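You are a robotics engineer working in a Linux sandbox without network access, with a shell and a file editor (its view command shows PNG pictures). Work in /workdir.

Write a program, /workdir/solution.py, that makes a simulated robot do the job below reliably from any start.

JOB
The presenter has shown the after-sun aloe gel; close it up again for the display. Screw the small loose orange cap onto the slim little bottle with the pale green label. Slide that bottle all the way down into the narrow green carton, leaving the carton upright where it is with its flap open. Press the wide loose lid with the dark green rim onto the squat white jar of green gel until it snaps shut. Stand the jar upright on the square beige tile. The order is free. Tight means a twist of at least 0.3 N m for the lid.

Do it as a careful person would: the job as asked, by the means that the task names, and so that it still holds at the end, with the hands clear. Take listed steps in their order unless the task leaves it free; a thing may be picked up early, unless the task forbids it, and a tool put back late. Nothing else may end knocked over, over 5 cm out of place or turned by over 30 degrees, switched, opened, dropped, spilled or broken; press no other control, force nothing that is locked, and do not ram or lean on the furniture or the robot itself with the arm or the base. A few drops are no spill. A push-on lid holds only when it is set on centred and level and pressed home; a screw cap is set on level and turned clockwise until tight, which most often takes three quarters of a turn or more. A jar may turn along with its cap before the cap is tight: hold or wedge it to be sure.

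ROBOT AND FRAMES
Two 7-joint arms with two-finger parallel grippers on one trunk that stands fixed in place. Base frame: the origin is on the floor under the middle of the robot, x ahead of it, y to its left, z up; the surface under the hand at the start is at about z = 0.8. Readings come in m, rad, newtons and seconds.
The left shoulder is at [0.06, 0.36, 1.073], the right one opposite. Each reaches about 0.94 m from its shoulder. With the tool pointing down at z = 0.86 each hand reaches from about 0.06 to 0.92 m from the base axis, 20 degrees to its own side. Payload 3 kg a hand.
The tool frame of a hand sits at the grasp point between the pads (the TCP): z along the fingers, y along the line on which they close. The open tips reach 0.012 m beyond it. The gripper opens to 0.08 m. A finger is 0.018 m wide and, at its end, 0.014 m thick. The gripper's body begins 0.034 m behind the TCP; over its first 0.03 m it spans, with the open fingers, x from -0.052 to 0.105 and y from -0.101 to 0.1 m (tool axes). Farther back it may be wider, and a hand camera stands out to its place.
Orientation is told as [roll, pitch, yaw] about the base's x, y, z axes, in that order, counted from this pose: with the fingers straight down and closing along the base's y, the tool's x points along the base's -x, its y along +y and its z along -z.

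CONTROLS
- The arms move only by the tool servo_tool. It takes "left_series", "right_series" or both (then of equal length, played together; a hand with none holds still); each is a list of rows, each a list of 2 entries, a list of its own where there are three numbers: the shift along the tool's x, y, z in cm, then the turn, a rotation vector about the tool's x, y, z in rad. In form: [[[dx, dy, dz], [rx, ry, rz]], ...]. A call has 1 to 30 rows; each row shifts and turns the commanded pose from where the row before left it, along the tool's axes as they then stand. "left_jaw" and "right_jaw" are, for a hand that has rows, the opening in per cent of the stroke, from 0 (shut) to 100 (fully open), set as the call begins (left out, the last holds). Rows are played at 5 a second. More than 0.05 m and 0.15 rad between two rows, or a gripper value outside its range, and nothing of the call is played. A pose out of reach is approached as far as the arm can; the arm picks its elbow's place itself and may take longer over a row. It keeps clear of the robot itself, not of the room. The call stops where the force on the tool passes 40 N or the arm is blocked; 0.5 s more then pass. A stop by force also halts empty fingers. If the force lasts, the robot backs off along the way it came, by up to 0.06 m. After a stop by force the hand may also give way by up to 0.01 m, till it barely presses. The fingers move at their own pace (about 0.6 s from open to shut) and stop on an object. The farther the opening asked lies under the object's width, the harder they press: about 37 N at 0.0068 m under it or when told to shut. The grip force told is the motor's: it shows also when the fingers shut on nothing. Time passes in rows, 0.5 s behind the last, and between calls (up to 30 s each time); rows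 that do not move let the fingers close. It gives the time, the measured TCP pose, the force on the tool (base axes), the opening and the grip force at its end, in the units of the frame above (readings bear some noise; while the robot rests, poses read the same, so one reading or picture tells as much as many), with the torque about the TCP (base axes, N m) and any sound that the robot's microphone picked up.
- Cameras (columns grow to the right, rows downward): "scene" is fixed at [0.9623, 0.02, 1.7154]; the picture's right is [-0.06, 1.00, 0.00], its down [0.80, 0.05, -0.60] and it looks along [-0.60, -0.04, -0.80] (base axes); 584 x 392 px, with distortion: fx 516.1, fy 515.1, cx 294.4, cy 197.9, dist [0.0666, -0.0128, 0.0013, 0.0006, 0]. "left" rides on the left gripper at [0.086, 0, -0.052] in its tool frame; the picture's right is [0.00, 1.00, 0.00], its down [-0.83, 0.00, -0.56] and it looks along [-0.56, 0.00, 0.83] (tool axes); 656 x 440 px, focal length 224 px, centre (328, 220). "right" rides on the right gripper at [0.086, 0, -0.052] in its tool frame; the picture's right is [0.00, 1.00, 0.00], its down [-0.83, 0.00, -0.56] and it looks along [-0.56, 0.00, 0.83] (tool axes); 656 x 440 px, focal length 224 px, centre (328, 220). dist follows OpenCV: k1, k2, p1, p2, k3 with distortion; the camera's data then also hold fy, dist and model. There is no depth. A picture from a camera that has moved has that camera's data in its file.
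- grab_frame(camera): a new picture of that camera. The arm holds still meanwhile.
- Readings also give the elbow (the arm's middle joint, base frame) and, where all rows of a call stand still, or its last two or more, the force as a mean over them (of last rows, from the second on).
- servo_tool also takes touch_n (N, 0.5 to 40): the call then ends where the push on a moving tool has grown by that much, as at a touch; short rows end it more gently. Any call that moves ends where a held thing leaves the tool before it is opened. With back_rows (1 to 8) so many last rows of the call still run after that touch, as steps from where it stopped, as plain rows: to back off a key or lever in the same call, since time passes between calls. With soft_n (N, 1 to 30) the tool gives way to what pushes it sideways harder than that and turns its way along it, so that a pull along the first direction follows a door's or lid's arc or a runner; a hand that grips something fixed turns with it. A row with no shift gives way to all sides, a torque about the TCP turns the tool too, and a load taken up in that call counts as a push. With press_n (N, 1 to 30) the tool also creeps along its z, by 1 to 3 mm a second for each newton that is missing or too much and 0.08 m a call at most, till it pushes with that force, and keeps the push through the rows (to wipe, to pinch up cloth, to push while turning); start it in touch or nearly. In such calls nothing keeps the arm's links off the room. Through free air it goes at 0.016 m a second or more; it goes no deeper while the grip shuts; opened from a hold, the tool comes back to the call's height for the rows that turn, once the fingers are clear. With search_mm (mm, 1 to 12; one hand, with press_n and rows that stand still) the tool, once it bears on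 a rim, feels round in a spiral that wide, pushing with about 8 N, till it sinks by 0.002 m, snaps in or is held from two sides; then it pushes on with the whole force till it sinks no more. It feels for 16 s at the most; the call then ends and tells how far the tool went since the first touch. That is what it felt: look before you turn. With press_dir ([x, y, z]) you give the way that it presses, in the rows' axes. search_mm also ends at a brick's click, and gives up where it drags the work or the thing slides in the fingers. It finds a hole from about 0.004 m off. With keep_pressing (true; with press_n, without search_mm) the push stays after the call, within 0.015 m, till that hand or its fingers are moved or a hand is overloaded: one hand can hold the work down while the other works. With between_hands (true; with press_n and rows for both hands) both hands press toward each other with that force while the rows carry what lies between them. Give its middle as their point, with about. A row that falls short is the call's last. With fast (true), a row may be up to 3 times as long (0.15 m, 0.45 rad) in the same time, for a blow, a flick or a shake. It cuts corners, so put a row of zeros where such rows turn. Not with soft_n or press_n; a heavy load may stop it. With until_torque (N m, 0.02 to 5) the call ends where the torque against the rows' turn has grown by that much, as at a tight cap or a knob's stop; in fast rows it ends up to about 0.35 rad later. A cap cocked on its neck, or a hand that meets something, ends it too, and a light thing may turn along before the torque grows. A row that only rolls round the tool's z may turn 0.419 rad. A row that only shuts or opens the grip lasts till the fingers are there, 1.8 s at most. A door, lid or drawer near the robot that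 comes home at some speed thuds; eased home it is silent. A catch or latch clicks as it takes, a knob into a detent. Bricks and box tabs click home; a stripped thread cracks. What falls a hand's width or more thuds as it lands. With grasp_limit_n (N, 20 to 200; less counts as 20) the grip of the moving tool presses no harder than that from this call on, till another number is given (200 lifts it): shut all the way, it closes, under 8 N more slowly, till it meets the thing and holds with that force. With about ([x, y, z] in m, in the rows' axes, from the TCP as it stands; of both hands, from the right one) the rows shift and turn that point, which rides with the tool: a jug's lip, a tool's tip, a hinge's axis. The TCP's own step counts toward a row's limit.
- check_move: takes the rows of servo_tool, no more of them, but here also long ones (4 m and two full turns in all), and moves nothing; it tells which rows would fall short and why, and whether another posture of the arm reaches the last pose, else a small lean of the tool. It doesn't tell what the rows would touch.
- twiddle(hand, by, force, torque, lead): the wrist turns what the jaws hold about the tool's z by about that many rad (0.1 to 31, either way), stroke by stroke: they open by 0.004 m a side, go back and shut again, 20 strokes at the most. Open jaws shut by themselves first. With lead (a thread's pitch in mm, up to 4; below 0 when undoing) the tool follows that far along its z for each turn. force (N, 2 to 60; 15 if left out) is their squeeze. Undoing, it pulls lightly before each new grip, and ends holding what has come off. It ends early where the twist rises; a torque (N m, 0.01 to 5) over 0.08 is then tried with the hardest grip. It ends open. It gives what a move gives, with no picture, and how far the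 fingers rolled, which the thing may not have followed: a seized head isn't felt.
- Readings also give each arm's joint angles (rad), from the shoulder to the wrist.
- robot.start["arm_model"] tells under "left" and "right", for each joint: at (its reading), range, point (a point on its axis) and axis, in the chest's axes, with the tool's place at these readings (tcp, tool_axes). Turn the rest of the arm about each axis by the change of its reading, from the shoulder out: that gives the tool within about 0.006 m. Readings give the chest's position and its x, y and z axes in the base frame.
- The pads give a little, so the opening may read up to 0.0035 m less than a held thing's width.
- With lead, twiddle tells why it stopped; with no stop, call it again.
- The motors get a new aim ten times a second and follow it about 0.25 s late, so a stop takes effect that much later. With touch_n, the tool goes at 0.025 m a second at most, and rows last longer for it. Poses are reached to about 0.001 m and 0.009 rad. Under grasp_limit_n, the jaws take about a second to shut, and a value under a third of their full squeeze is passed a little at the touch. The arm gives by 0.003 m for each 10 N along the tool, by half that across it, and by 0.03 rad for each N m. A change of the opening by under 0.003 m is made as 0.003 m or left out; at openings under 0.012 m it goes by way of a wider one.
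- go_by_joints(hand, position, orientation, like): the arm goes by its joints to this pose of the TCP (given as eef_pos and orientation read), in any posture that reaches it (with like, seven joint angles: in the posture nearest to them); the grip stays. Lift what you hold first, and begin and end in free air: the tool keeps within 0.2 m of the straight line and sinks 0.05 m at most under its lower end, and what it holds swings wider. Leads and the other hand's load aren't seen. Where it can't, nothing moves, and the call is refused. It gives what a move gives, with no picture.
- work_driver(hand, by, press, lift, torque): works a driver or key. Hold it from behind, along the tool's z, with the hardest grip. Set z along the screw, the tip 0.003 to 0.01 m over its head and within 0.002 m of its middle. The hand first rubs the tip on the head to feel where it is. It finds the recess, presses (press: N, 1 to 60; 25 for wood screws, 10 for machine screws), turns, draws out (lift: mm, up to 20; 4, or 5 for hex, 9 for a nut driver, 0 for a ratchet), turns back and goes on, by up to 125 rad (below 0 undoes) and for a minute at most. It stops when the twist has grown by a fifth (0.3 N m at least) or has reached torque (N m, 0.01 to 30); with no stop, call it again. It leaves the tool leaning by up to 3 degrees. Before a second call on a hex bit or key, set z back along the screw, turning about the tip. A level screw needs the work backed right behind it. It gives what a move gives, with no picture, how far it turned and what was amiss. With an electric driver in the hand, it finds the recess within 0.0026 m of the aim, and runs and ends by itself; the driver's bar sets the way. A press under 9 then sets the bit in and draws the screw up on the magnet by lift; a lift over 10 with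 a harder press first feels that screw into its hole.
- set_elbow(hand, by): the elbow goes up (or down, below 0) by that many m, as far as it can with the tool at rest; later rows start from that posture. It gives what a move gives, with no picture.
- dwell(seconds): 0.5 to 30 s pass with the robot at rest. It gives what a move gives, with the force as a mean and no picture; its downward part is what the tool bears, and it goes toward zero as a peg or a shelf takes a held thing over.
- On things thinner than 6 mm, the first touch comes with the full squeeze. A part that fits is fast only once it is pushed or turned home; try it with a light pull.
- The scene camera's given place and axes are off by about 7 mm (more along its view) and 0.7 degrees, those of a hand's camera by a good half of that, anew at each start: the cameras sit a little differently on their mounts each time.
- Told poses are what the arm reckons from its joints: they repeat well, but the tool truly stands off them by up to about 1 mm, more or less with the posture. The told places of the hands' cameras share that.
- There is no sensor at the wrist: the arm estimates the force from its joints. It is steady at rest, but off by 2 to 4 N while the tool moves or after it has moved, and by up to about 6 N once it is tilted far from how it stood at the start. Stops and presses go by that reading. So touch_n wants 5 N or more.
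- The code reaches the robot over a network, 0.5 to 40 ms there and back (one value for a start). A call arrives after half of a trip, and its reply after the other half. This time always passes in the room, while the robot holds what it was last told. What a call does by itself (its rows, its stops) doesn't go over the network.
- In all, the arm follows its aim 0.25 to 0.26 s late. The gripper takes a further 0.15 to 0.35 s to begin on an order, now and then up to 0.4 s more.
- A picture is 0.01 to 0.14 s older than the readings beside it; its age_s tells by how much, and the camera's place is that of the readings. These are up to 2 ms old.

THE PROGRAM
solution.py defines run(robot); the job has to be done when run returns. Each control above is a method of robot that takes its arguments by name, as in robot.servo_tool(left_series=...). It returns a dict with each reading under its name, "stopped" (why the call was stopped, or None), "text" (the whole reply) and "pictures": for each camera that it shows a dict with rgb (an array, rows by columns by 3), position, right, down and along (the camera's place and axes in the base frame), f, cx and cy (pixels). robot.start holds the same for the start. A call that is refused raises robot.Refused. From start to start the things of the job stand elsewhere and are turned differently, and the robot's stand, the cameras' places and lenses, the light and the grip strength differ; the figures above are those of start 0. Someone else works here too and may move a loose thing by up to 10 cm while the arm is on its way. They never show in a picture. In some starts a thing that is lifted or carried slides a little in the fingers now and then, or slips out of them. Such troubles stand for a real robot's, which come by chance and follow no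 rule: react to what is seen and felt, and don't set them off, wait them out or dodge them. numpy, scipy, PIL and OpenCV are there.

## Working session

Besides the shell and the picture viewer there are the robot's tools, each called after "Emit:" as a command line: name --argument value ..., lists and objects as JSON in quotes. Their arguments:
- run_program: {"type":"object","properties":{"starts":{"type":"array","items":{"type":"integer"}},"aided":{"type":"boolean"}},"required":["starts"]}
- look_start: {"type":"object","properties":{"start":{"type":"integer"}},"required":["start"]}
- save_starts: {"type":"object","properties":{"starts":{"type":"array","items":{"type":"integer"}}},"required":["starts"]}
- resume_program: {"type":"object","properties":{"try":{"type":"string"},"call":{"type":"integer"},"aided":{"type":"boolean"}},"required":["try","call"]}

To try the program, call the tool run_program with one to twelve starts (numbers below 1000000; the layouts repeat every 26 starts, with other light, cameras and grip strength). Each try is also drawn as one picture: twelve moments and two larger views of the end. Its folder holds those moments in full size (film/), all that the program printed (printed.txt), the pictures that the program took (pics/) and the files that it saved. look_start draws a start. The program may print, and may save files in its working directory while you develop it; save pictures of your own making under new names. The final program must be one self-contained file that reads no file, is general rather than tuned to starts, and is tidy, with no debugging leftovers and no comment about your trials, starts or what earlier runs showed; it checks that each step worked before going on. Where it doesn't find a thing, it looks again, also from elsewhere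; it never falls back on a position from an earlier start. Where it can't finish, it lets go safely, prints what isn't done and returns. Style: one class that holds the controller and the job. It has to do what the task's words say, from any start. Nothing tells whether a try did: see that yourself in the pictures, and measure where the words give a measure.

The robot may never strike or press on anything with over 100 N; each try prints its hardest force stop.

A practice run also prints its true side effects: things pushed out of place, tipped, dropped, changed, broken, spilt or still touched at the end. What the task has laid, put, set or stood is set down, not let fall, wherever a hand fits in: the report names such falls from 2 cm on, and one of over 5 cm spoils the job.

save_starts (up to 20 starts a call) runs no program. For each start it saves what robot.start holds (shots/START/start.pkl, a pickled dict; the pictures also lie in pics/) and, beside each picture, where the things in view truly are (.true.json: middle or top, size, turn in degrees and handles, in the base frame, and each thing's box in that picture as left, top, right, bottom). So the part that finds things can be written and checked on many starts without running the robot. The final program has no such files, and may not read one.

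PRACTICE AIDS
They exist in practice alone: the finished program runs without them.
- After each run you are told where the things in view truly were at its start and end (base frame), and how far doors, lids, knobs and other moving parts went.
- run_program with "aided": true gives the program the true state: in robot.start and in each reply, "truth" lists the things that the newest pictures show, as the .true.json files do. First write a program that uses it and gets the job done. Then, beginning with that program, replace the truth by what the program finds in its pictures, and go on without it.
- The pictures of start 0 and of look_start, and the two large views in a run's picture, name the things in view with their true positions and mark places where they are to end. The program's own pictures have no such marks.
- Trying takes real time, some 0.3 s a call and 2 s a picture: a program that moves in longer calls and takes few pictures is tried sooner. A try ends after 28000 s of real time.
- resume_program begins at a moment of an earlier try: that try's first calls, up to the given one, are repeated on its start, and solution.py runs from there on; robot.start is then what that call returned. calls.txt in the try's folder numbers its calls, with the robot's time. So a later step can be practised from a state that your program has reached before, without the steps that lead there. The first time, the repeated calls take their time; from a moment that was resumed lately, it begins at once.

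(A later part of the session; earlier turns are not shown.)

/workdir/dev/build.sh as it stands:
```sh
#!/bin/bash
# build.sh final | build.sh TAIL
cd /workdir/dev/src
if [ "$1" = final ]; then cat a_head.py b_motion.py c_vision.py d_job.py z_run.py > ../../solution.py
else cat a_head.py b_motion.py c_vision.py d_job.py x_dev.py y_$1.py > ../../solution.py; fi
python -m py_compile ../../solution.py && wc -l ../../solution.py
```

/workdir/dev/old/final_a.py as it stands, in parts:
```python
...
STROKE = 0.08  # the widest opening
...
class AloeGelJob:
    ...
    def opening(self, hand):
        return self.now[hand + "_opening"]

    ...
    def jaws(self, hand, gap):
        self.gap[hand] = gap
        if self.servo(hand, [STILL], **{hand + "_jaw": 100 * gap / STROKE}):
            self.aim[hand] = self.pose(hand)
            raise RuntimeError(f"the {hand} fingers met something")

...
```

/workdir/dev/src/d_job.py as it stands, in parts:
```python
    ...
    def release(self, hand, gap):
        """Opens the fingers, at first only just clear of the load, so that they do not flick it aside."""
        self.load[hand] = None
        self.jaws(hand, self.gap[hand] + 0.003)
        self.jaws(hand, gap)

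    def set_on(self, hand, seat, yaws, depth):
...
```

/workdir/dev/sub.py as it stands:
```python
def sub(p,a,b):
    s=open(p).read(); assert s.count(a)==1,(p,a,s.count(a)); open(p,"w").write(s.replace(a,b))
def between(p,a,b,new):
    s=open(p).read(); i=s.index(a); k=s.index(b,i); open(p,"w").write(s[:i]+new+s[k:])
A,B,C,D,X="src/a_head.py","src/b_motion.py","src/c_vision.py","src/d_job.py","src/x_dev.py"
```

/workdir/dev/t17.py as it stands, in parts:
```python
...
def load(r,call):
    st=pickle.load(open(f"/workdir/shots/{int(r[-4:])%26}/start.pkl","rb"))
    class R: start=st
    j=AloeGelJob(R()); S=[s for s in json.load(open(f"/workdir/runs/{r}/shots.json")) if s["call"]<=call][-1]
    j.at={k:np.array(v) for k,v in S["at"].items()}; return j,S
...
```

```bash
cd /workdir/runs; for d in 031*; do echo "== $d  lid:$(grep -c 'shut_jar/set_on' $d/out.txt) cap:$(grep -c 'screw_cap_on/set_on' $d/out.txt)"; cat $d/printed.txt; grep -A3 "box_bottle/touch" $d/out.txt | sed 's/ F\[[^]]*\]//; s/Tz[^ ]* //' | cut -c1-220; grep "twist/screw" $d/out.txt | grep -o "Tz[^ ]*" | tr '\n' ' '; grep "twist/screw" $d/out.txt | head -1 | grep -o " g[0-9.]*"; done
```

```text
== 031_start2019  lid:2 cap:1
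65 t117 box_bottle/touch l [0.4092,0.1719,0.9494][-0.008,0.005,0.47] o0.0224 g38.0    bottle[0.409,0.172,0.881]y-22t1 cap[0.409,0.172,0.938]y16t1
66 t119 release/jaws l [0.4094,0.1717,0.9502][-0.007,-0.002,0.471] o0.0267 g0.9    bottle[0.409,0.173,0.863]y-22t1 cap[0.409,0.173,0.92]y16t1 carton[0.409,0.175,0.868]y147t1
67 t120 release/jaws l [0.4095,0.1717,0.9498][-0.002,0.003,0.471] o0.0317 g0.0    bottle[0.41,0.172,0.863]y-22t0 cap[0.41,0.172,0.919]y16t0 carton[0.41,0.174,0.868]y147t0
68 t121 box_bottle/park l [0.4089,0.1724,1.0591][-0.002,0.002,0.469] o0.0317 g0.2    bottle[0.41,0.173,0.863]y-22t0 cap[0.41,0.173,0.919]y16t0 carton[0.41,0.175,0.868]y147t0
Tz0.0/0.24 Tz0.14/-0.11 Tz0.31/-0.22 Tz0.18/-0.02 Tz0.37/-0.24 Tz0.23/-0.21 Tz0.26/-0.14 Tz0.13/0.06 Tz0.38/-0.12 Tz0.21/-0.14 Tz-0.33/0.2  g37.6
== 031_start2025  lid:1 cap:1
65 t110 box_bottle/touch l [0.547,-0.111,0.9493][0.004,0.002,-0.394] o0.0226 g27.0    bottle[0.545,-0.111,0.881]y-51t0 cap[0.545,-0.111,0.937]y-8t0
66 t111 release/jaws l [0.547,-0.1109,0.9493][0.004,0.002,-0.394] o0.0268 g0.1    bottle[0.546,-0.11,0.863]y-51t0 cap[0.546,-0.11,0.919]y-8t0
67 t112 release/jaws l [0.547,-0.1109,0.9493][0.004,0.002,-0.394] o0.0316 g0.0    carton[0.548,-0.111,0.868]y-85t0 cap[0.547,-0.11,0.92]y-8t0
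68 t114 box_bottle/park l [0.5469,-0.1106,1.0605][0.004,0.002,-0.394] o0.0316 g0.1    carton[0.547,-0.111,0.868]y-85t0 cap[0.546,-0.11,0.919]y-8t0
Tz0.23/-0.77 Tz0.41/-1.01 Tz0.29/-0.93 Tz0.15/-0.82 Tz0.26/-0.96 Tz0.23/-0.82 Tz0.65/-0.95 Tz0.21/-0.83 Tz0.37/-1.06 Tz0.07/-0.79 Tz-0.26/-0.56  g27.0
== 031_start3028  lid:1 cap:1
85 t140 box_bottle/touch r [0.4544,-0.2803,0.9506][0.005,-0.002,0.743] o0.0228 g34.0    bottle[0.454,-0.28,0.888]y-31t0 cap[0.454,-0.28,0.944]y-80t0
86 t141 release/jaws r [0.4546,-0.2802,0.9506][0.005,-0.002,0.743] o0.0266 g0.1    bottle[0.455,-0.28,0.863]y-31t0 cap[0.455,-0.28,0.919]y-80t0
87 t142 release/jaws r [0.4546,-0.2801,0.9506][0.005,-0.002,0.743] o0.0315 g0.1    
88 t143 box_bottle/park r [0.4549,-0.2808,1.0614][0.005,-0.004,0.743] o0.0315 g0.1    
Tz0.33/-0.1 Tz0.55/-0.27 Tz0.29/-0.01 Tz0.46/-0.23 Tz0.56/-0.52 Tz0.58/-0.35 Tz0.36/-0.41 Tz0.34/-0.38 Tz0.4/-0.33 Tz0.41/-0.08 Tz0.05/0.15  g34.2
== 031_start3031  lid:1 cap:1
64 t104 box_bottle/touch l [0.4095,-0.039,0.9495][-0.004,0.057,-0.944] o0.0226 g37.8    bottle[0.407,-0.035,0.882]y132t0 cap[0.407,-0.035,0.939]y-51t0
65 t106 release/jaws l [0.4092,-0.0389,0.9504][-0.004,0.057,-0.944] o0.0275 g0.1    bottle[0.398,-0.042,0.863]y132t0 cap[0.398,-0.042,0.919]y-51t0 carton[0.402,-0.037,0.868]y63t0
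66 t106 release/jaws l [0.4092,-0.0389,0.9504][-0.004,0.057,-0.944] o0.0315 g0.2    
67 t108 box_bottle/park l [0.413,-0.0444,1.0606][-0.004,0.057,-0.944] o0.0315 g0.1    
Tz0.05/0.2 Tz0.03/0.35 Tz0.07/0.47 Tz0.25/0.24 Tz0.35/0.16 Tz0.33/-0.06 Tz0.06/0.04 Tz0.18/-0.08 Tz-0.01/0.11 Tz0.26/0.02 Tz-0.1/0.45  g37.6
== 031_start3034  lid:1 cap:3
104 t159 box_bottle/touch l [0.4743,-0.0829,0.9486][-0.003,0.035,-0.873] o0.0226 g36.9    bottle[0.472,-0.08,0.881]y-163t0 cap[0.472,-0.08,0.937]y10t0
105 t160 release/jaws l [0.4741,-0.0829,0.9487][-0.003,0.035,-0.873] o0.0276 g0.2    bottle[0.475,-0.075,0.863]y-165t0 cap[0.475,-0.075,0.92]y8t0 carton[0.471,-0.08,0.868]y39t0
106 t161 release/jaws l [0.4741,-0.0829,0.9487][-0.003,0.035,-0.873] o0.0316 g0.1    cap[0.475,-0.075,0.919]y8t0
107 t162 box_bottle/park l [0.4765,-0.0855,1.0588][-0.003,0.033,-0.873] o0.0316 g0.1    
Tz0.1/-0.76 Tz0.05/-0.77 Tz0.32/-0.86 Tz0.3/-0.83 Tz0.23/-0.77 Tz0.15/-0.81 Tz0.02/-0.71 Tz0.06/-0.96 Tz0.13/-0.83 Tz0.12/-0.91 Tz-0.18/-0.49  g37.1
== 031_start3039  lid:1 cap:1
64 t114 box_bottle/touch l [0.5505,-0.1118,0.9503][0.009,0.023,-0.396] o0.0226 g41.5    bottle[0.547,-0.11,0.883]y-52t1 cap[0.547,-0.11,0.939]y-7t1
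65 t115 release/jaws l [0.5505,-0.1118,0.9505][0.009,0.023,-0.396] o0.0274 g0.1    bottle[0.545,-0.115,0.863]y-50t0 cap[0.545,-0.115,0.919]y-5t0
66 t116 release/jaws l [0.5505,-0.1119,0.9506][0.009,0.023,-0.396] o0.0326 g0.0    bottle[0.545,-0.115,0.863]y-49t0 carton[0.547,-0.111,0.868]y-84t0 cap[0.545,-0.114,0.92]y-5t0
67 t117 box_bottle/park l [0.5524,-0.1127,1.061][0.007,0.021,-0.396] o0.0326 g0.1    cap[0.545,-0.115,0.919]y-5t0
Tz0.2/-0.15 Tz0.36/-0.48 Tz0.6/-0.59 Tz0.44/-0.33 Tz0.45/-0.4 Tz0.41/-0.25 Tz0.43/-0.49 Tz0.5/-0.33 Tz0.62/-0.26 Tz0.39/-0.27 Tz0.13/0.07  g41.5
```

```bash
cd /workdir; sed -n 62,68p runs/031_start3031/calls.txt; sed -n 102,107p runs/031_start3034/calls.txt; sed -n 62,68p runs/031_start3039/calls.txt; cat > solution.py <<'EOF'
STILL=[[0,0,0],[0,0,0]]
def show(tag,r):
    T={t["name"]:t for t in r.get("truth") or [] if "top" not in t}
    print(tag,r["time"],r["left_opening"],r["left_gripper_force"],r["left_ft_force"],[(n,T[n]["centre"],T[n]["tilt"]) for n in ("aloe gel bottle","gel carton") if n in T])
def run(robot):
    show("start",robot.start)
    for g in (0.0225,0.027,0.032):
        show(g,robot.servo_tool(left_series=[STILL],left_jaw=100*g/0.08))
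    show("up",robot.servo_tool(left_series=[[[0,0,-3],[0,0,0]]]*3))
EOF
```

```text
62 96.9 s grab_frame
63 98.7 s servo_tool
64 104.2 s servo_tool
65 105.6 s servo_tool
66 106.5 s servo_tool
67 107.8 s servo_tool
68 111.2 s servo_tool
102 151.8 s grab_frame
103 153.5 s servo_tool
104 159.0 s servo_tool
105 160.2 s servo_tool
106 161.1 s servo_tool
107 162.4 s servo_tool
62 105.3 s grab_frame
63 108.0 s servo_tool
64 113.6 s servo_tool
65 114.7 s servo_tool
66 115.8 s servo_tool
67 117.2 s servo_tool
68 121.1 s servo_tool
```

Emit:
resume_program --try "031_start3031" --call 64 --aided true

```text
start 3031: the program ran to its end; ended at 109 s after 4 calls; force stops 0; side effects: none; picture: runs/032_start3031/film.png
truly, at the start (base frame, m): aloe gel bottle middle [0.557, 0.206, 0.861], turned -82.0 degrees; gel carton top [0.407, -0.034, 0.802], turned 65.0 degrees; aloe gel jar middle [0.532, 0.073, 0.825], turned 27.0 degrees; swatch tile middle [0.395, -0.38, 0.806], turned 39.0 degrees; blue shuttlecock middle [0.705, -0.268, 0.821], turned 25.0 degrees; lid middle [0.6, -0.09, 0.805], turned -90.0 degrees; pink shuttlecock middle [0.718, -0.166, 0.821], turned -41.0 degrees; lid middle [0.43, 0.23, 0.808], turned -90.0 degrees; gel carton lid middle [0.371, -0.017, 0.94], turned to 170.0 degrees (shut 0.0, open 170.0); gel carton tuck flap middle [0.355, -0.01, 0.95], turned to 19.5 degrees (shut 0.0, open 80.0); gel carton middle [0.407, -0.034, 0.868], turned 65.0 degrees; diving mask middle [0.766, -0.436, 0.85], turned -90.0 degrees; snorkel middle [0.786, -0.446, 0.824], turned -90.0 degrees; face mask sachet middle [0.798, -0.04, 0.807]; face mask sachet middle [0.8, -0.04, 0.802]; face mask box lid middle [0.954, -0.105, 1.005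], turned to -0.0 degrees (shut 0.0, open 170.0)
truly, at the end (base frame, m): aloe gel bottle middle [0.397, -0.041, 0.863], turned 132.0 degrees; gel carton top [0.402, -0.038, 0.802], turned 62.0 degrees; aloe gel jar middle [0.532, 0.073, 0.825], turned 27.0 degrees; swatch tile middle [0.395, -0.38, 0.806], turned 39.0 degrees; gel carton lid middle [0.367, -0.018, 0.94], turned to 170.0 degrees (shut 0.0, open 170.0); gel carton tuck flap middle [0.352, -0.01, 0.95], turned to 19.6 degrees (shut 0.0, open 80.0); lid middle [0.397, -0.041, 0.919], turned -51.0 degrees; gel carton middle [0.402, -0.038, 0.868], turned 62.0 degrees; lid middle [0.6, -0.09, 0.805], turned -90.0 degrees; water mist bottle trigger middle [0.53, -0.669, 0.98], turned to -0.0 degrees (shut 0.0, open 20.0); pink shuttlecock middle [0.718, -0.166, 0.821], turned -41.0 degrees; water mist bottle middle [0.53, -0.7, 0.912], turned -90.0 degrees; makeup brush middle [0.37, -0.63, 0.816], turned -70.0 degrees; blue shuttlecock middle [0.705, -0.268, 0.821], turned 25.0 degrees; face mask sachet middle [0.762, 0.035, 0.804]
truly, parts that move: gel carton lid turns from 0 (shut) to 170 (open) degrees: 170 at the start, 170 to 170 on the way, 170 at the end; gel carton tuck flap turns from 0 (shut) to 80 (open) degrees: 19.5 at the start, 19.5 to 19.6 on the way, 19.6 at the end; face mask box lid turns from 0 (shut) to 170 (open) degrees: -0 at the start, -0 to -0 on the way, -0 at the end; water mist bottle trigger turns from 0 (shut) to 20 (open) degrees: -0 at the start, -0 to -0 on the way, -0 at the end
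start 104.2 0.0226 38.2 [-0.6, 0.1, 1.0] [('aloe gel bottle', [0.407, -0.035, 0.882], 0), ('gel carton', [0.407, -0.034, 0.868], 0)]
0.0225 105.6 0.0226 0.1 [-0.9, -0.3, 0.1] [('aloe gel bottle', [0.397, -0.041, 0.863], 0), ('gel carton', [0.402, -0.038, 0.868], 0)]
0.027 106.5 0.0266 0.1 [-1.0, -0.3, 0.3] [('aloe gel bottle', [0.397, -0.041, 0.863], 0), ('gel carton', [0.402, -0.038, 0.868], 0)]
0.032 107.4 0.0316 0.1 [-0.8, -0.4, 0.3] [('aloe gel bottle', [0.397, -0.041, 0.863], 0), ('gel carton', [0.402, -0.038, 0.868], 0)]
up 108.5 0.0316 0.1 [-0.1, -0.6, 0.6] [('aloe gel bottle', [0.397, -0.041, 0.863], 0), ('gel carton', [0.402, -0.038, 0.868], 0)]
```

```bash
cd /workdir; sed -i 's/for g in (0.0225,0.027,0.032)/for g in (0.018,0.0213,0.0245,0.032)/' solution.py
```

```text
(no output)
```

Emit:
resume_program --try "031_start3031" --call 64 --aided true

```text
start 3031: the program ran to its end; ended at 110 s after 5 calls; force stops 0; side effects: none; picture: runs/033_start3031/film.png
truly, at the start (base frame, m): aloe gel bottle middle [0.557, 0.206, 0.861], turned -82.0 degrees; gel carton top [0.407, -0.034, 0.802], turned 65.0 degrees; aloe gel jar middle [0.532, 0.073, 0.825], turned 27.0 degrees; swatch tile middle [0.395, -0.38, 0.806], turned 39.0 degrees; blue shuttlecock middle [0.705, -0.268, 0.821], turned 25.0 degrees; lid middle [0.6, -0.09, 0.805], turned -90.0 degrees; pink shuttlecock middle [0.718, -0.166, 0.821], turned -41.0 degrees; lid middle [0.43, 0.23, 0.808], turned -90.0 degrees; gel carton lid middle [0.371, -0.017, 0.94], turned to 170.0 degrees (shut 0.0, open 170.0); gel carton tuck flap middle [0.355, -0.01, 0.95], turned to 19.5 degrees (shut 0.0, open 80.0); gel carton middle [0.407, -0.034, 0.868], turned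 65.0 degrees; diving mask middle [0.766, -0.436, 0.85], turned -90.0 degrees; snorkel middle [0.786, -0.446, 0.824], turned -90.0 degrees; face mask sachet middle [0.798, -0.04, 0.807]; face mask sachet middle [0.8, -0.04, 0.802]; face mask box lid middle [0.954, -0.105, 1.005], turned to -0.0 degrees (shut 0.0, open 170.0)
truly, at the end (base frame, m): aloe gel bottle middle [0.407, -0.034, 0.863], turned 134.0 degrees; gel carton top [0.407, -0.034, 0.802], turned 65.0 degrees; aloe gel jar middle [0.532, 0.073, 0.825], turned 27.0 degrees; swatch tile middle [0.395, -0.38, 0.806], turned 39.0 degrees; gel carton lid middle [0.371, -0.017, 0.94], turned to 170.0 degrees (shut 0.0, open 170.0); gel carton tuck flap middle [0.355, -0.01, 0.95], turned to 19.5 degrees (shut 0.0, open 80.0); lid middle [0.407, -0.034, 0.919], turned -49.0 degrees; gel carton middle [0.407, -0.034, 0.868], turned 65.0 degrees; lid middle [0.6, -0.09, 0.805], turned -90.0 degrees; water mist bottle trigger middle [0.53, -0.669, 0.98], turned to -0.0 degrees (shut 0.0, open 20.0); pink shuttlecock middle [0.718, -0.166, 0.821], turned -41.0 degrees; water mist bottle middle [0.53, -0.7, 0.912], turned -90.0 degrees; makeup brush middle [0.37, -0.63, 0.816], turned -70.0 degrees; blue shuttlecock middle [0.705, -0.268, 0.821], turned 25.0 degrees; face mask sachet middle [0.762, 0.035, 0.804]
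truly, parts that move: gel carton lid turns from 0 (shut) to 170 (open) degrees: 170 at the start, 170 to 170 on the way, 170 at the end; gel carton tuck flap turns from 0 (shut) to 80 (open) degrees: 19.5 at the start, 19.5 to 19.5 on the way, 19.5 at the end; face mask box lid turns from 0 (shut) to 170 (open) degrees: -0 at the start, -0 to -0 on the way, -0 at the end; water mist bottle trigger turns from 0 (shut) to 20 (open) degrees: -0 at the start, -0 to -0 on the way, -0 at the end
start 104.2 0.0226 38.2 [-0.6, 0.1, 1.0] [('aloe gel bottle', [0.407, -0.035, 0.882], 0), ('gel carton', [0.407, -0.034, 0.868], 0)]
0.018 104.9 0.0226 38.1 [-0.5, 0.1, 0.9] [('aloe gel bottle', [0.407, -0.035, 0.882], 0), ('gel carton', [0.407, -0.034, 0.868], 0)]
0.0213 106.2 0.0227 20.2 [-0.6, -0.1, 1.0] [('aloe gel bottle', [0.407, -0.035, 0.882], 0), ('gel carton', [0.407, -0.034, 0.868], 0)]
0.0245 107.5 0.0248 0.1 [-1.0, -0.3, 0.9] [('aloe gel bottle', [0.407, -0.034, 0.863], 0), ('gel carton', [0.407, -0.034, 0.868], 0)]
0.032 108.6 0.0317 0.1 [-1.2, -0.3, 0.8] [('aloe gel bottle', [0.407, -0.034, 0.863], 0), ('gel carton', [0.407, -0.034, 0.868], 0)]
up 109.7 0.0317 0.0 [0.1, -1.2, 0.8] [('aloe gel bottle', [0.407, -0.034, 0.863], 0), ('gel carton', [0.407, -0.034, 0.868], 0)]
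```

```bash
cd /workdir; sed -i 's/for g in (0.018,0.0213,0.0245,0.032)/for g in (robot.start["left_opening"]-0.0015,0.032)/' solution.py; cat solution.py
```

```text
STILL=[[0,0,0],[0,0,0]]
def show(tag,r):
    T={t["name"]:t for t in r.get("truth") or [] if "top" not in t}
    print(tag,r["time"],r["left_opening"],r["left_gripper_force"],r["left_ft_force"],[(n,T[n]["centre"],T[n]["tilt"]) for n in ("aloe gel bottle","gel carton") if n in T])
def run(robot):
    show("start",robot.start)
    for g in (robot.start["left_opening"]-0.0015,0.032):
        show(g,robot.servo_tool(left_series=[STILL],left_jaw=100*g/0.08))
    show("up",robot.servo_tool(left_series=[[[0,0,-3],[0,0,0]]]*3))
```

Emit:
resume_program --try "031_start3031" --call 64 --aided true

```text
start 3031: the program ran to its end; ended at 108 s after 3 calls; force stops 0; side effects: none; picture: runs/034_start3031/film.png
truly, at the start (base frame, m): aloe gel bottle middle [0.557, 0.206, 0.861], turned -82.0 degrees; gel carton top [0.407, -0.034, 0.802], turned 65.0 degrees; aloe gel jar middle [0.532, 0.073, 0.825], turned 27.0 degrees; swatch tile middle [0.395, -0.38, 0.806], turned 39.0 degrees; blue shuttlecock middle [0.705, -0.268, 0.821], turned 25.0 degrees; lid middle [0.6, -0.09, 0.805], turned -90.0 degrees; pink shuttlecock middle [0.718, -0.166, 0.821], turned -41.0 degrees; lid middle [0.43, 0.23, 0.808], turned -90.0 degrees; gel carton lid middle [0.371, -0.017, 0.94], turned to 170.0 degrees (shut 0.0, open 170.0); gel carton tuck flap middle [0.355, -0.01, 0.95], turned to 19.5 degrees (shut 0.0, open 80.0); gel carton middle [0.407, -0.034, 0.868], turned 65.0 degrees; diving mask middle [0.766, -0.436, 0.85], turned -90.0 degrees; snorkel middle [0.786, -0.446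, 0.824], turned -90.0 degrees; face mask sachet middle [0.798, -0.04, 0.807]; face mask sachet middle [0.8, -0.04, 0.802]; face mask box lid middle [0.954, -0.105, 1.005], turned to -0.0 degrees (shut 0.0, open 170.0)
truly, at the end (base frame, m): aloe gel bottle middle [0.407, -0.034, 0.863], turned 133.0 degrees; gel carton top [0.407, -0.034, 0.802], turned 65.0 degrees; aloe gel jar middle [0.532, 0.073, 0.825], turned 27.0 degrees; swatch tile middle [0.395, -0.38, 0.806], turned 39.0 degrees; gel carton lid middle [0.371, -0.017, 0.94], turned to 170.0 degrees (shut 0.0, open 170.0); gel carton tuck flap middle [0.355, -0.01, 0.95], turned to 19.5 degrees (shut 0.0, open 80.0); lid middle [0.407, -0.034, 0.919], turned -49.0 degrees; gel carton middle [0.407, -0.034, 0.868], turned 65.0 degrees; lid middle [0.6, -0.09, 0.805], turned -90.0 degrees; water mist bottle trigger middle [0.53, -0.669, 0.98], turned to -0.0 degrees (shut 0.0, open 20.0); pink shuttlecock middle [0.718, -0.166, 0.821], turned -41.0 degrees; water mist bottle middle [0.53, -0.7, 0.912], turned -90.0 degrees; makeup brush middle [0.37, -0.63, 0.816], turned -70.0 degrees; blue shuttlecock middle [0.705, -0.268, 0.821], turned 25.0 degrees; face mask sachet middle [0.762, 0.035, 0.804]
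truly, parts that move: gel carton lid turns from 0 (shut) to 170 (open) degrees: 170 at the start, 170 to 170 on the way, 170 at the end; gel carton tuck flap turns from 0 (shut) to 80 (open) degrees: 19.5 at the start, 19.5 to 19.5 on the way, 19.5 at the end; face mask box lid turns from 0 (shut) to 170 (open) degrees: -0 at the start, -0 to -0 on the way, -0 at the end; water mist bottle trigger turns from 0 (shut) to 20 (open) degrees: -0 at the start, -0 to -0 on the way, -0 at the end
start 104.2 0.0226 38.2 [-0.6, 0.1, 1.0] [('aloe gel bottle', [0.407, -0.035, 0.882], 0), ('gel carton', [0.407, -0.034, 0.868], 0)]
0.021099999999999997 105.4 0.0227 19.9 [0.0, -0.6, 1.1] [('aloe gel bottle', [0.407, -0.035, 0.882], 0), ('gel carton', [0.407, -0.034, 0.868], 0)]
0.032 106.8 0.0317 0.0 [0.1, -0.7, 0.7] [('aloe gel bottle', [0.407, -0.034, 0.863], 0), ('gel carton', [0.407, -0.034, 0.868], 0)]
up 108.0 0.0317 0.1 [0.4, -1.1, -0.6] [('aloe gel bottle', [0.407, -0.034, 0.863], 0), ('gel carton', [0.407, -0.034, 0.868], 0)]
```

Emit:
resume_program --try "031_start3039" --call 64 --aided true

```text
start 3039: the program ran to its end; ended at 117 s after 3 calls; force stops 0; side effects: none; picture: runs/035_start3039/film.png
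truly, at the start (base frame, m): aloe gel bottle middle [0.587, 0.379, 0.861], turned 61.0 degrees; gel carton top [0.547, -0.111, 0.802], turned -85.0 degrees; aloe gel jar middle [0.5, 0.322, 0.825], turned -79.0 degrees; swatch tile middle [0.413, 0.011, 0.806], turned -66.0 degrees; gel carton tuck flap middle [0.604, -0.105, 0.95], turned to 19.5 degrees (shut 0.0, open 80.0); gel carton lid middle [0.587, -0.107, 0.94], turned to 170.0 degrees (shut 0.0, open 170.0); gel carton middle [0.547, -0.111, 0.868], turned -85.0 degrees; lid middle [0.6, 0.01, 0.805], turned -90.0 degrees; pink shuttlecock middle [0.718, -0.066, 0.821], turned -41.0 degrees; lid middle [0.43, 0.33, 0.808], turned -90.0 degrees; blue shuttlecock middle [0.705, -0.168, 0.821], turned 25.0 degrees; face mask sachet middle [0.762, 0.135, 0.804]; face mask sachet middle [0.798, 0.06, 0.807]; face mask sachet middle [0.8, 0.06, 0.802]; face mask sachet middle [0.77, 0.252, 0.802]; face mask box lid middle [0.954, -0.005, 1.005], turned to -0.0 degrees (shut 0.0, open 170.0)
truly, at the end (base frame, m): aloe gel bottle middle [0.548, -0.116, 0.863], turned -52.0 degrees; gel carton top [0.547, -0.111, 0.802], turned -84.0 degrees; aloe gel jar middle [0.5, 0.322, 0.825], turned -79.0 degrees; swatch tile middle [0.413, 0.011, 0.806], turned -66.0 degrees; gel carton tuck flap middle [0.605, -0.105, 0.95], turned to 19.6 degrees (shut 0.0, open 80.0); gel carton lid middle [0.587, -0.107, 0.94], turned to 170.0 degrees (shut 0.0, open 170.0); lid middle [0.548, -0.116, 0.919], turned -7.0 degrees; gel carton middle [0.547, -0.111, 0.868], turned -84.0 degrees; lid middle [0.6, 0.01, 0.805], turned -90.0 degrees; blue shuttlecock middle [0.705, -0.168, 0.821], turned 25.0 degrees; pink shuttlecock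 middle [0.718, -0.066, 0.821], turned -41.0 degrees; water mist bottle trigger middle [0.53, -0.569, 0.98], turned to -0.0 degrees (shut 0.0, open 20.0); diving mask middle [0.767, -0.335, 0.85], turned -90.0 degrees; water mist bottle middle [0.53, -0.6, 0.912], turned -90.0 degrees; face mask sachet middle [0.798, 0.06, 0.807]; face mask sachet middle [0.8, 0.06, 0.802]
truly, parts that move: gel carton tuck flap turns from 0 (shut) to 80 (open) degrees: 19.5 at the start, 19.5 to 19.6 on the way, 19.6 at the end; gel carton lid turns from 0 (shut) to 170 (open) degrees: 170 at the start, 170 to 170 on the way, 170 at the end; face mask box lid turns from 0 (shut) to 170 (open) degrees: -0 at the start, -0 to -0 on the way, -0 at the end; body mask box lid turns from 0 (shut) to 170 (open) degrees: -0 at the start, -0 to -0 on the way, -0 at the end; water mist bottle trigger turns from 0 (shut) to 20 (open) degrees: -0 at the start, -0 to -0 on the way, -0 at the end
start 113.6 0.0226 41.3 [1.0, -0.9, 0.6] [('aloe gel bottle', [0.547, -0.11, 0.883], 1), ('gel carton', [0.547, -0.111, 0.868], 0)]
0.021099999999999997 114.8 0.0226 21.3 [1.1, -0.8, 0.7] [('aloe gel bottle', [0.547, -0.11, 0.883], 1), ('gel carton', [0.547, -0.111, 0.868], 0)]
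0.032 115.9 0.0326 0.0 [0.9, -1.0, 1.0] [('aloe gel bottle', [0.548, -0.115, 0.863], 1), ('gel carton', [0.548, -0.11, 0.868], 1)]
up 117.1 0.0326 0.1 [1.8, -0.4, -0.2] [('aloe gel bottle', [0.548, -0.116, 0.863], 0), ('gel carton', [0.547, -0.111, 0.868], 0)]
```

Emit:
resume_program --try "030_start3034" --call 99 --aided true

```text
start 3034: the program ran to its end; ended at 162 s after 3 calls; force stops 0; side effects: none; picture: runs/036_start3034/film.png
truly, at the start (base frame, m): aloe gel bottle middle [0.406, 0.239, 0.861], turned -47.0 degrees; gel carton top [0.471, -0.08, 0.802], turned 40.0 degrees; aloe gel jar middle [0.504, 0.169, 0.825], turned -172.0 degrees; swatch tile middle [0.539, -0.232, 0.806], turned 170.0 degrees; gel carton lid middle [0.445, -0.049, 0.94], turned to 170.0 degrees (shut 0.0, open 170.0); lid middle [0.48, 0.23, 0.808], turned -90.0 degrees; gel carton tuck flap middle [0.434, -0.036, 0.95], turned to 19.5 degrees (shut 0.0, open 80.0); pink shuttlecock middle [0.768, -0.166, 0.821], turned -41.0 degrees; lid middle [0.65, -0.09, 0.805], turned -90.0 degrees; gel carton middle [0.471, -0.08, 0.868], turned 40.0 degrees; blue shuttlecock middle [0.755, -0.268, 0.821], turned 25.0 degrees; face mask box lid middle [1.004, -0.105, 1.005], turned to -0.0 degrees (shut 0.0, open 170.0); face mask sachet middle [0.848, -0.04, 0.807]; face mask sachet middle [0.85, -0.04, 0.802]; blue badminton racket middle [0.861, 0.284, 0.814], turned 110.0 degrees; face mask sachet middle [0.812, 0.035, 0.804]
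truly, at the end (base frame, m): gel carton top [0.474, -0.079, 0.802], turned 43.0 degrees; aloe gel jar middle [0.58, 0.14, 0.825], turned -162.0 degrees; swatch tile middle [0.539, -0.232, 0.806], turned 170.0 degrees; gel carton lid middle [0.446, -0.05, 0.94], turned to 170.0 degrees (shut 0.0, open 170.0); gel carton tuck flap middle [0.434, -0.037, 0.95], turned to 19.6 degrees (shut 0.0, open 80.0); lid middle [0.48, -0.078, 0.919], turned 1.0 degrees; gel carton middle [0.474, -0.079, 0.868], turned 43.0 degrees; lid middle [0.65, -0.09, 0.805], turned -90.0 degrees; water mist bottle trigger middle [0.58, -0.669, 0.98], turned to -0.0 degrees (shut 0.0, open 20.0); pink shuttlecock middle [0.768, -0.166, 0.821], turned -41.0 degrees; blue shuttlecock middle [0.755, -0.268, 0.821], turned 25.0 degrees; makeup brush middle [0.42, -0.63, 0.816], turned -70.0 degrees; water mist bottle middle [0.58, -0.7, 0.912], turned -90.0 degrees; face mask sachet middle [0.812, 0.035, 0.804]; face mask sachet middle [0.848, -0.04, 0.807]; face mask sachet middle [0.85, -0.04, 0.802]
truly, parts that move: gel carton lid turns from 0 (shut) to 170 (open) degrees: 170 at the start, 170 to 170 on the way, 170 at the end; gel carton tuck flap turns from 0 (shut) to 80 (open) degrees: 19.5 at the start, 19.5 to 19.6 on the way, 19.6 at the end; face mask box lid turns from 0 (shut) to 170 (open) degrees: -0 at the start, -0 to -0 on the way, -0 at the end; water mist bottle trigger turns from 0 (shut) to 20 (open) degrees: -0 at the start, -0 to -0 on the way, -0 at the end
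start 158.5 0.0224 36.6 [-1.0, -0.2, 1.5] [('aloe gel bottle', [0.472, -0.081, 0.883], 0), ('gel carton', [0.471, -0.08, 0.868], 0)]
0.0209 159.7 0.0226 18.7 [-1.0, -0.2, 1.9] [('aloe gel bottle', [0.472, -0.081, 0.883], 0), ('gel carton', [0.471, -0.08, 0.868], 0)]
0.032 160.8 0.0326 0.0 [-1.0, -0.2, 1.2] [('aloe gel bottle', [0.476, -0.077, 0.883], 1), ('gel carton', [0.472, -0.08, 0.868], 0)]
up 161.9 0.0326 0.0 [-2.2, 0.4, 1.1] [('aloe gel bottle', [0.48, -0.078, 0.863], 0), ('gel carton', [0.474, -0.079, 0.868], 0)]
```

```bash
cd /workdir; sed -i 's/for g in (robot.start\["left_opening"\]-0.0015,0.032)/for g in (robot.start["left_opening"]-0.0015,robot.start["left_opening"]+0.002,0.032)/' solution.py; cat solution.py; ls runs | tail -5
```

```text
STILL=[[0,0,0],[0,0,0]]
def show(tag,r):
    T={t["name"]:t for t in r.get("truth") or [] if "top" not in t}
    print(tag,r["time"],r["left_opening"],r["left_gripper_force"],r["left_ft_force"],[(n,T[n]["centre"],T[n]["tilt"]) for n in ("aloe gel bottle","gel carton") if n in T])
def run(robot):
    show("start",robot.start)
    for g in (robot.start["left_opening"]-0.0015,robot.start["left_opening"]+0.002,0.032):
        show(g,robot.servo_tool(left_series=[STILL],left_jaw=100*g/0.08))
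    show("up",robot.servo_tool(left_series=[[[0,0,-3],[0,0,0]]]*3))
032_start3031
033_start3031
034_start3031
035_start3039
036_start3034
```

Emit:
resume_program --try "030_start3034" --call 99 --aided true

```text
start 3034: the program ran to its end; ended at 163 s after 4 calls; force stops 0; side effects: none; picture: runs/037_start3034/film.png
truly, at the start (base frame, m): aloe gel bottle middle [0.406, 0.239, 0.861], turned -47.0 degrees; gel carton top [0.471, -0.08, 0.802], turned 40.0 degrees; aloe gel jar middle [0.504, 0.169, 0.825], turned -172.0 degrees; swatch tile middle [0.539, -0.232, 0.806], turned 170.0 degrees; gel carton lid middle [0.445, -0.049, 0.94], turned to 170.0 degrees (shut 0.0, open 170.0); lid middle [0.48, 0.23, 0.808], turned -90.0 degrees; gel carton tuck flap middle [0.434, -0.036, 0.95], turned to 19.5 degrees (shut 0.0, open 80.0); pink shuttlecock middle [0.768, -0.166, 0.821], turned -41.0 degrees; lid middle [0.65, -0.09, 0.805], turned -90.0 degrees; gel carton middle [0.471, -0.08, 0.868], turned 40.0 degrees; blue shuttlecock middle [0.755, -0.268, 0.821], turned 25.0 degrees; face mask box lid middle [1.004, -0.105, 1.005], turned to -0.0 degrees (shut 0.0, open 170.0); face mask sachet middle [0.848, -0.04, 0.807]; face mask sachet middle [0.85, -0.04, 0.802]; blue badminton racket middle [0.861, 0.284, 0.814], turned 110.0 degrees; face mask sachet middle [0.812, 0.035, 0.804]
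truly, at the end (base frame, m): aloe gel bottle middle [0.476, -0.077, 0.863], turned -170.0 degrees; gel carton top [0.472, -0.08, 0.802], turned 41.0 degrees; aloe gel jar middle [0.58, 0.14, 0.825], turned -162.0 degrees; swatch tile middle [0.539, -0.232, 0.806], turned 170.0 degrees; gel carton lid middle [0.446, -0.049, 0.94], turned to 170.0 degrees (shut 0.0, open 170.0); gel carton tuck flap middle [0.434, -0.036, 0.95], turned to 19.5 degrees (shut 0.0, open 80.0); lid middle [0.476, -0.077, 0.919], turned 2.0 degrees; gel carton middle [0.472, -0.08, 0.868], turned 41.0 degrees; lid middle [0.65, -0.09, 0.805], turned -90.0 degrees; water mist bottle trigger middle [0.58, -0.669, 0.98], turned to -0.0 degrees (shut 0.0, open 20.0); pink shuttlecock middle [0.768, -0.166, 0.821], turned -41.0 degrees; blue shuttlecock middle [0.755, -0.268, 0.821], turned 25.0 degrees; makeup brush middle [0.42, -0.63, 0.816], turned -70.0 degrees; water mist bottle middle [0.58, -0.7, 0.912], turned -90.0 degrees; face mask sachet middle [0.812, 0.035, 0.804]; face mask sachet middle [0.848, -0.04, 0.807]
truly, parts that move: gel carton lid turns from 0 (shut) to 170 (open) degrees: 170 at the start, 170 to 170 on the way, 170 at the end; gel carton tuck flap turns from 0 (shut) to 80 (open) degrees: 19.5 at the start, 19.5 to 19.5 on the way, 19.5 at the end; face mask box lid turns from 0 (shut) to 170 (open) degrees: -0 at the start, -0 to -0 on the way, -0 at the end; water mist bottle trigger turns from 0 (shut) to 20 (open) degrees: -0 at the start, -0 to -0 on the way, -0 at the end
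start 158.5 0.0224 36.6 [-1.0, -0.2, 1.5] [('aloe gel bottle', [0.472, -0.081, 0.883], 0), ('gel carton', [0.471, -0.08, 0.868], 0)]
0.0209 159.7 0.0226 18.7 [-1.0, -0.2, 1.9] [('aloe gel bottle', [0.472, -0.081, 0.883], 0), ('gel carton', [0.471, -0.08, 0.868], 0)]
0.024399999999999998 161.2 0.0246 0.0 [-1.0, -0.1, 1.9] [('aloe gel bottle', [0.475, -0.077, 0.863], 0), ('gel carton', [0.472, -0.08, 0.868], 0)]
0.032 162.1 0.0316 0.2 [-1.0, -0.2, 2.0] [('aloe gel bottle', [0.476, -0.077, 0.863], 0), ('gel carton', [0.472, -0.08, 0.868], 0)]
up 163.2 0.0316 0.1 [-0.3, 0.2, 1.4] [('aloe gel bottle', [0.476, -0.077, 0.863], 0), ('gel carton', [0.472, -0.08, 0.868], 0)]
```

```bash
cd /workdir; cp solution.py dev/release_test.py; cp dev/old/final_a.py solution.py; wc -l solution.py
```

```text
1221 solution.py
```

```bash
cd /workdir/dev; cat > e71.py <<'EOF'
from sub import *
sub(D,'''        """Opens the fingers, at first only just clear of the load, so that they do not flick it aside."""
        self.load[hand] = None
        self.jaws(hand, self.gap[hand] + 0.003)
        self.jaws(hand, gap)
''','''        """Eases the grip and opens it by stages, so that the fingers do not flick the load aside."""
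        self.load[hand], width = None, self.opening(hand)
        for stage in (width - 0.0015, width + 0.002, gap):
            self.jaws(hand, float(np.clip(stage, 0.0, STROKE)))
''')
EOF
python e71.py; ./build.sh final; cd ..; python -c "import ast;ast.parse(open('solution.py').read())"; awk 'length>120' solution.py | wc -l; python -m pyflakes solution.py 2>&1 | head; diff dev/old/final_a.py solution.py; cp solution.py dev/old/final_b.py
```

```text
1227 ../../solution.py
0
python3.13: No module named pyflakes
7c7
< from itertools import combinations, product
---
> from itertools import combinations, cycle, product
332c332,333
<             if stopped or np.linalg.norm(miss[:3]) > 0.012 or np.abs(miss[3:]).max() > 0.1:
---
>             askew = Rotation.from_matrix(axes(self.pose(hand)).T @ axes(self.aim[hand])).magnitude()
>             if stopped or np.linalg.norm(miss[:3]) > 0.012 or askew > 0.1:
886,887c887,890
<         self.load[hand] = None
<         self.jaws(hand, gap)
---
>         """Eases the grip and opens it by stages, so that the fingers do not flick the load aside."""
>         self.load[hand], width = None, self.opening(hand)
>         for stage in (width - 0.0015, width + 0.002, gap):
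>             self.jaws(hand, float(np.clip(stage, 0.0, STROKE)))
889,890c892,893
<     def set_on(self, hand, seat, depth):
<         """Lowers a cap or lid at points ever farther round its seat, till it sinks past the rim."""
---
>     def set_on(self, hand, seat, yaws, depth):
>         """Lowers a cap or lid at points ever farther round its seat, at these yaws in turn, till it passes the rim."""
892,893c895,897
<         for k in range(20):
<             pose = seat + np.r_[0.0005 * np.sqrt(k) * np.array([np.cos(2.4 * k), np.sin(2.4 * k)]), np.zeros(4)]
---
>         for k, yaw in zip(range(20), cycle(yaws)):
>             aside = 0.0005 * np.sqrt(k) * np.array([np.cos(2.4 * k), np.sin(2.4 * k), 0.0])
>             pose = self.over(hand, seat[:3] + aside, yaw)
898c902
<             if self.pose(hand)[2] < seat[2] + 0.5 * depth:
---
>             if self.pose(hand)[2] < pose[2] + 0.5 * depth:
996c1000
<         self.set_on(hand, self.over(hand, raised(self.at["bottle"], 0.112), yaw), 0.0095)
---
>         self.set_on(hand, raised(self.at["bottle"], 0.112), [yaw], 0.0095)
1145a1150,1151
>         seat, others = raised(self.at["jar"], 0.0448), self.obstacles(("jar",))
>         twisted = max(yaw - 0.2, yaw + 0.2, key=lambda to: self.room(hand, [self.over(hand, seat, to)], others, STROKE))
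1147c1153
<         self.set_on(hand, self.over(hand, raised(self.at["jar"], 0.0448), yaw), 0.0045)
---
>         self.set_on(hand, seat, [yaw, twisted], 0.0045)
```

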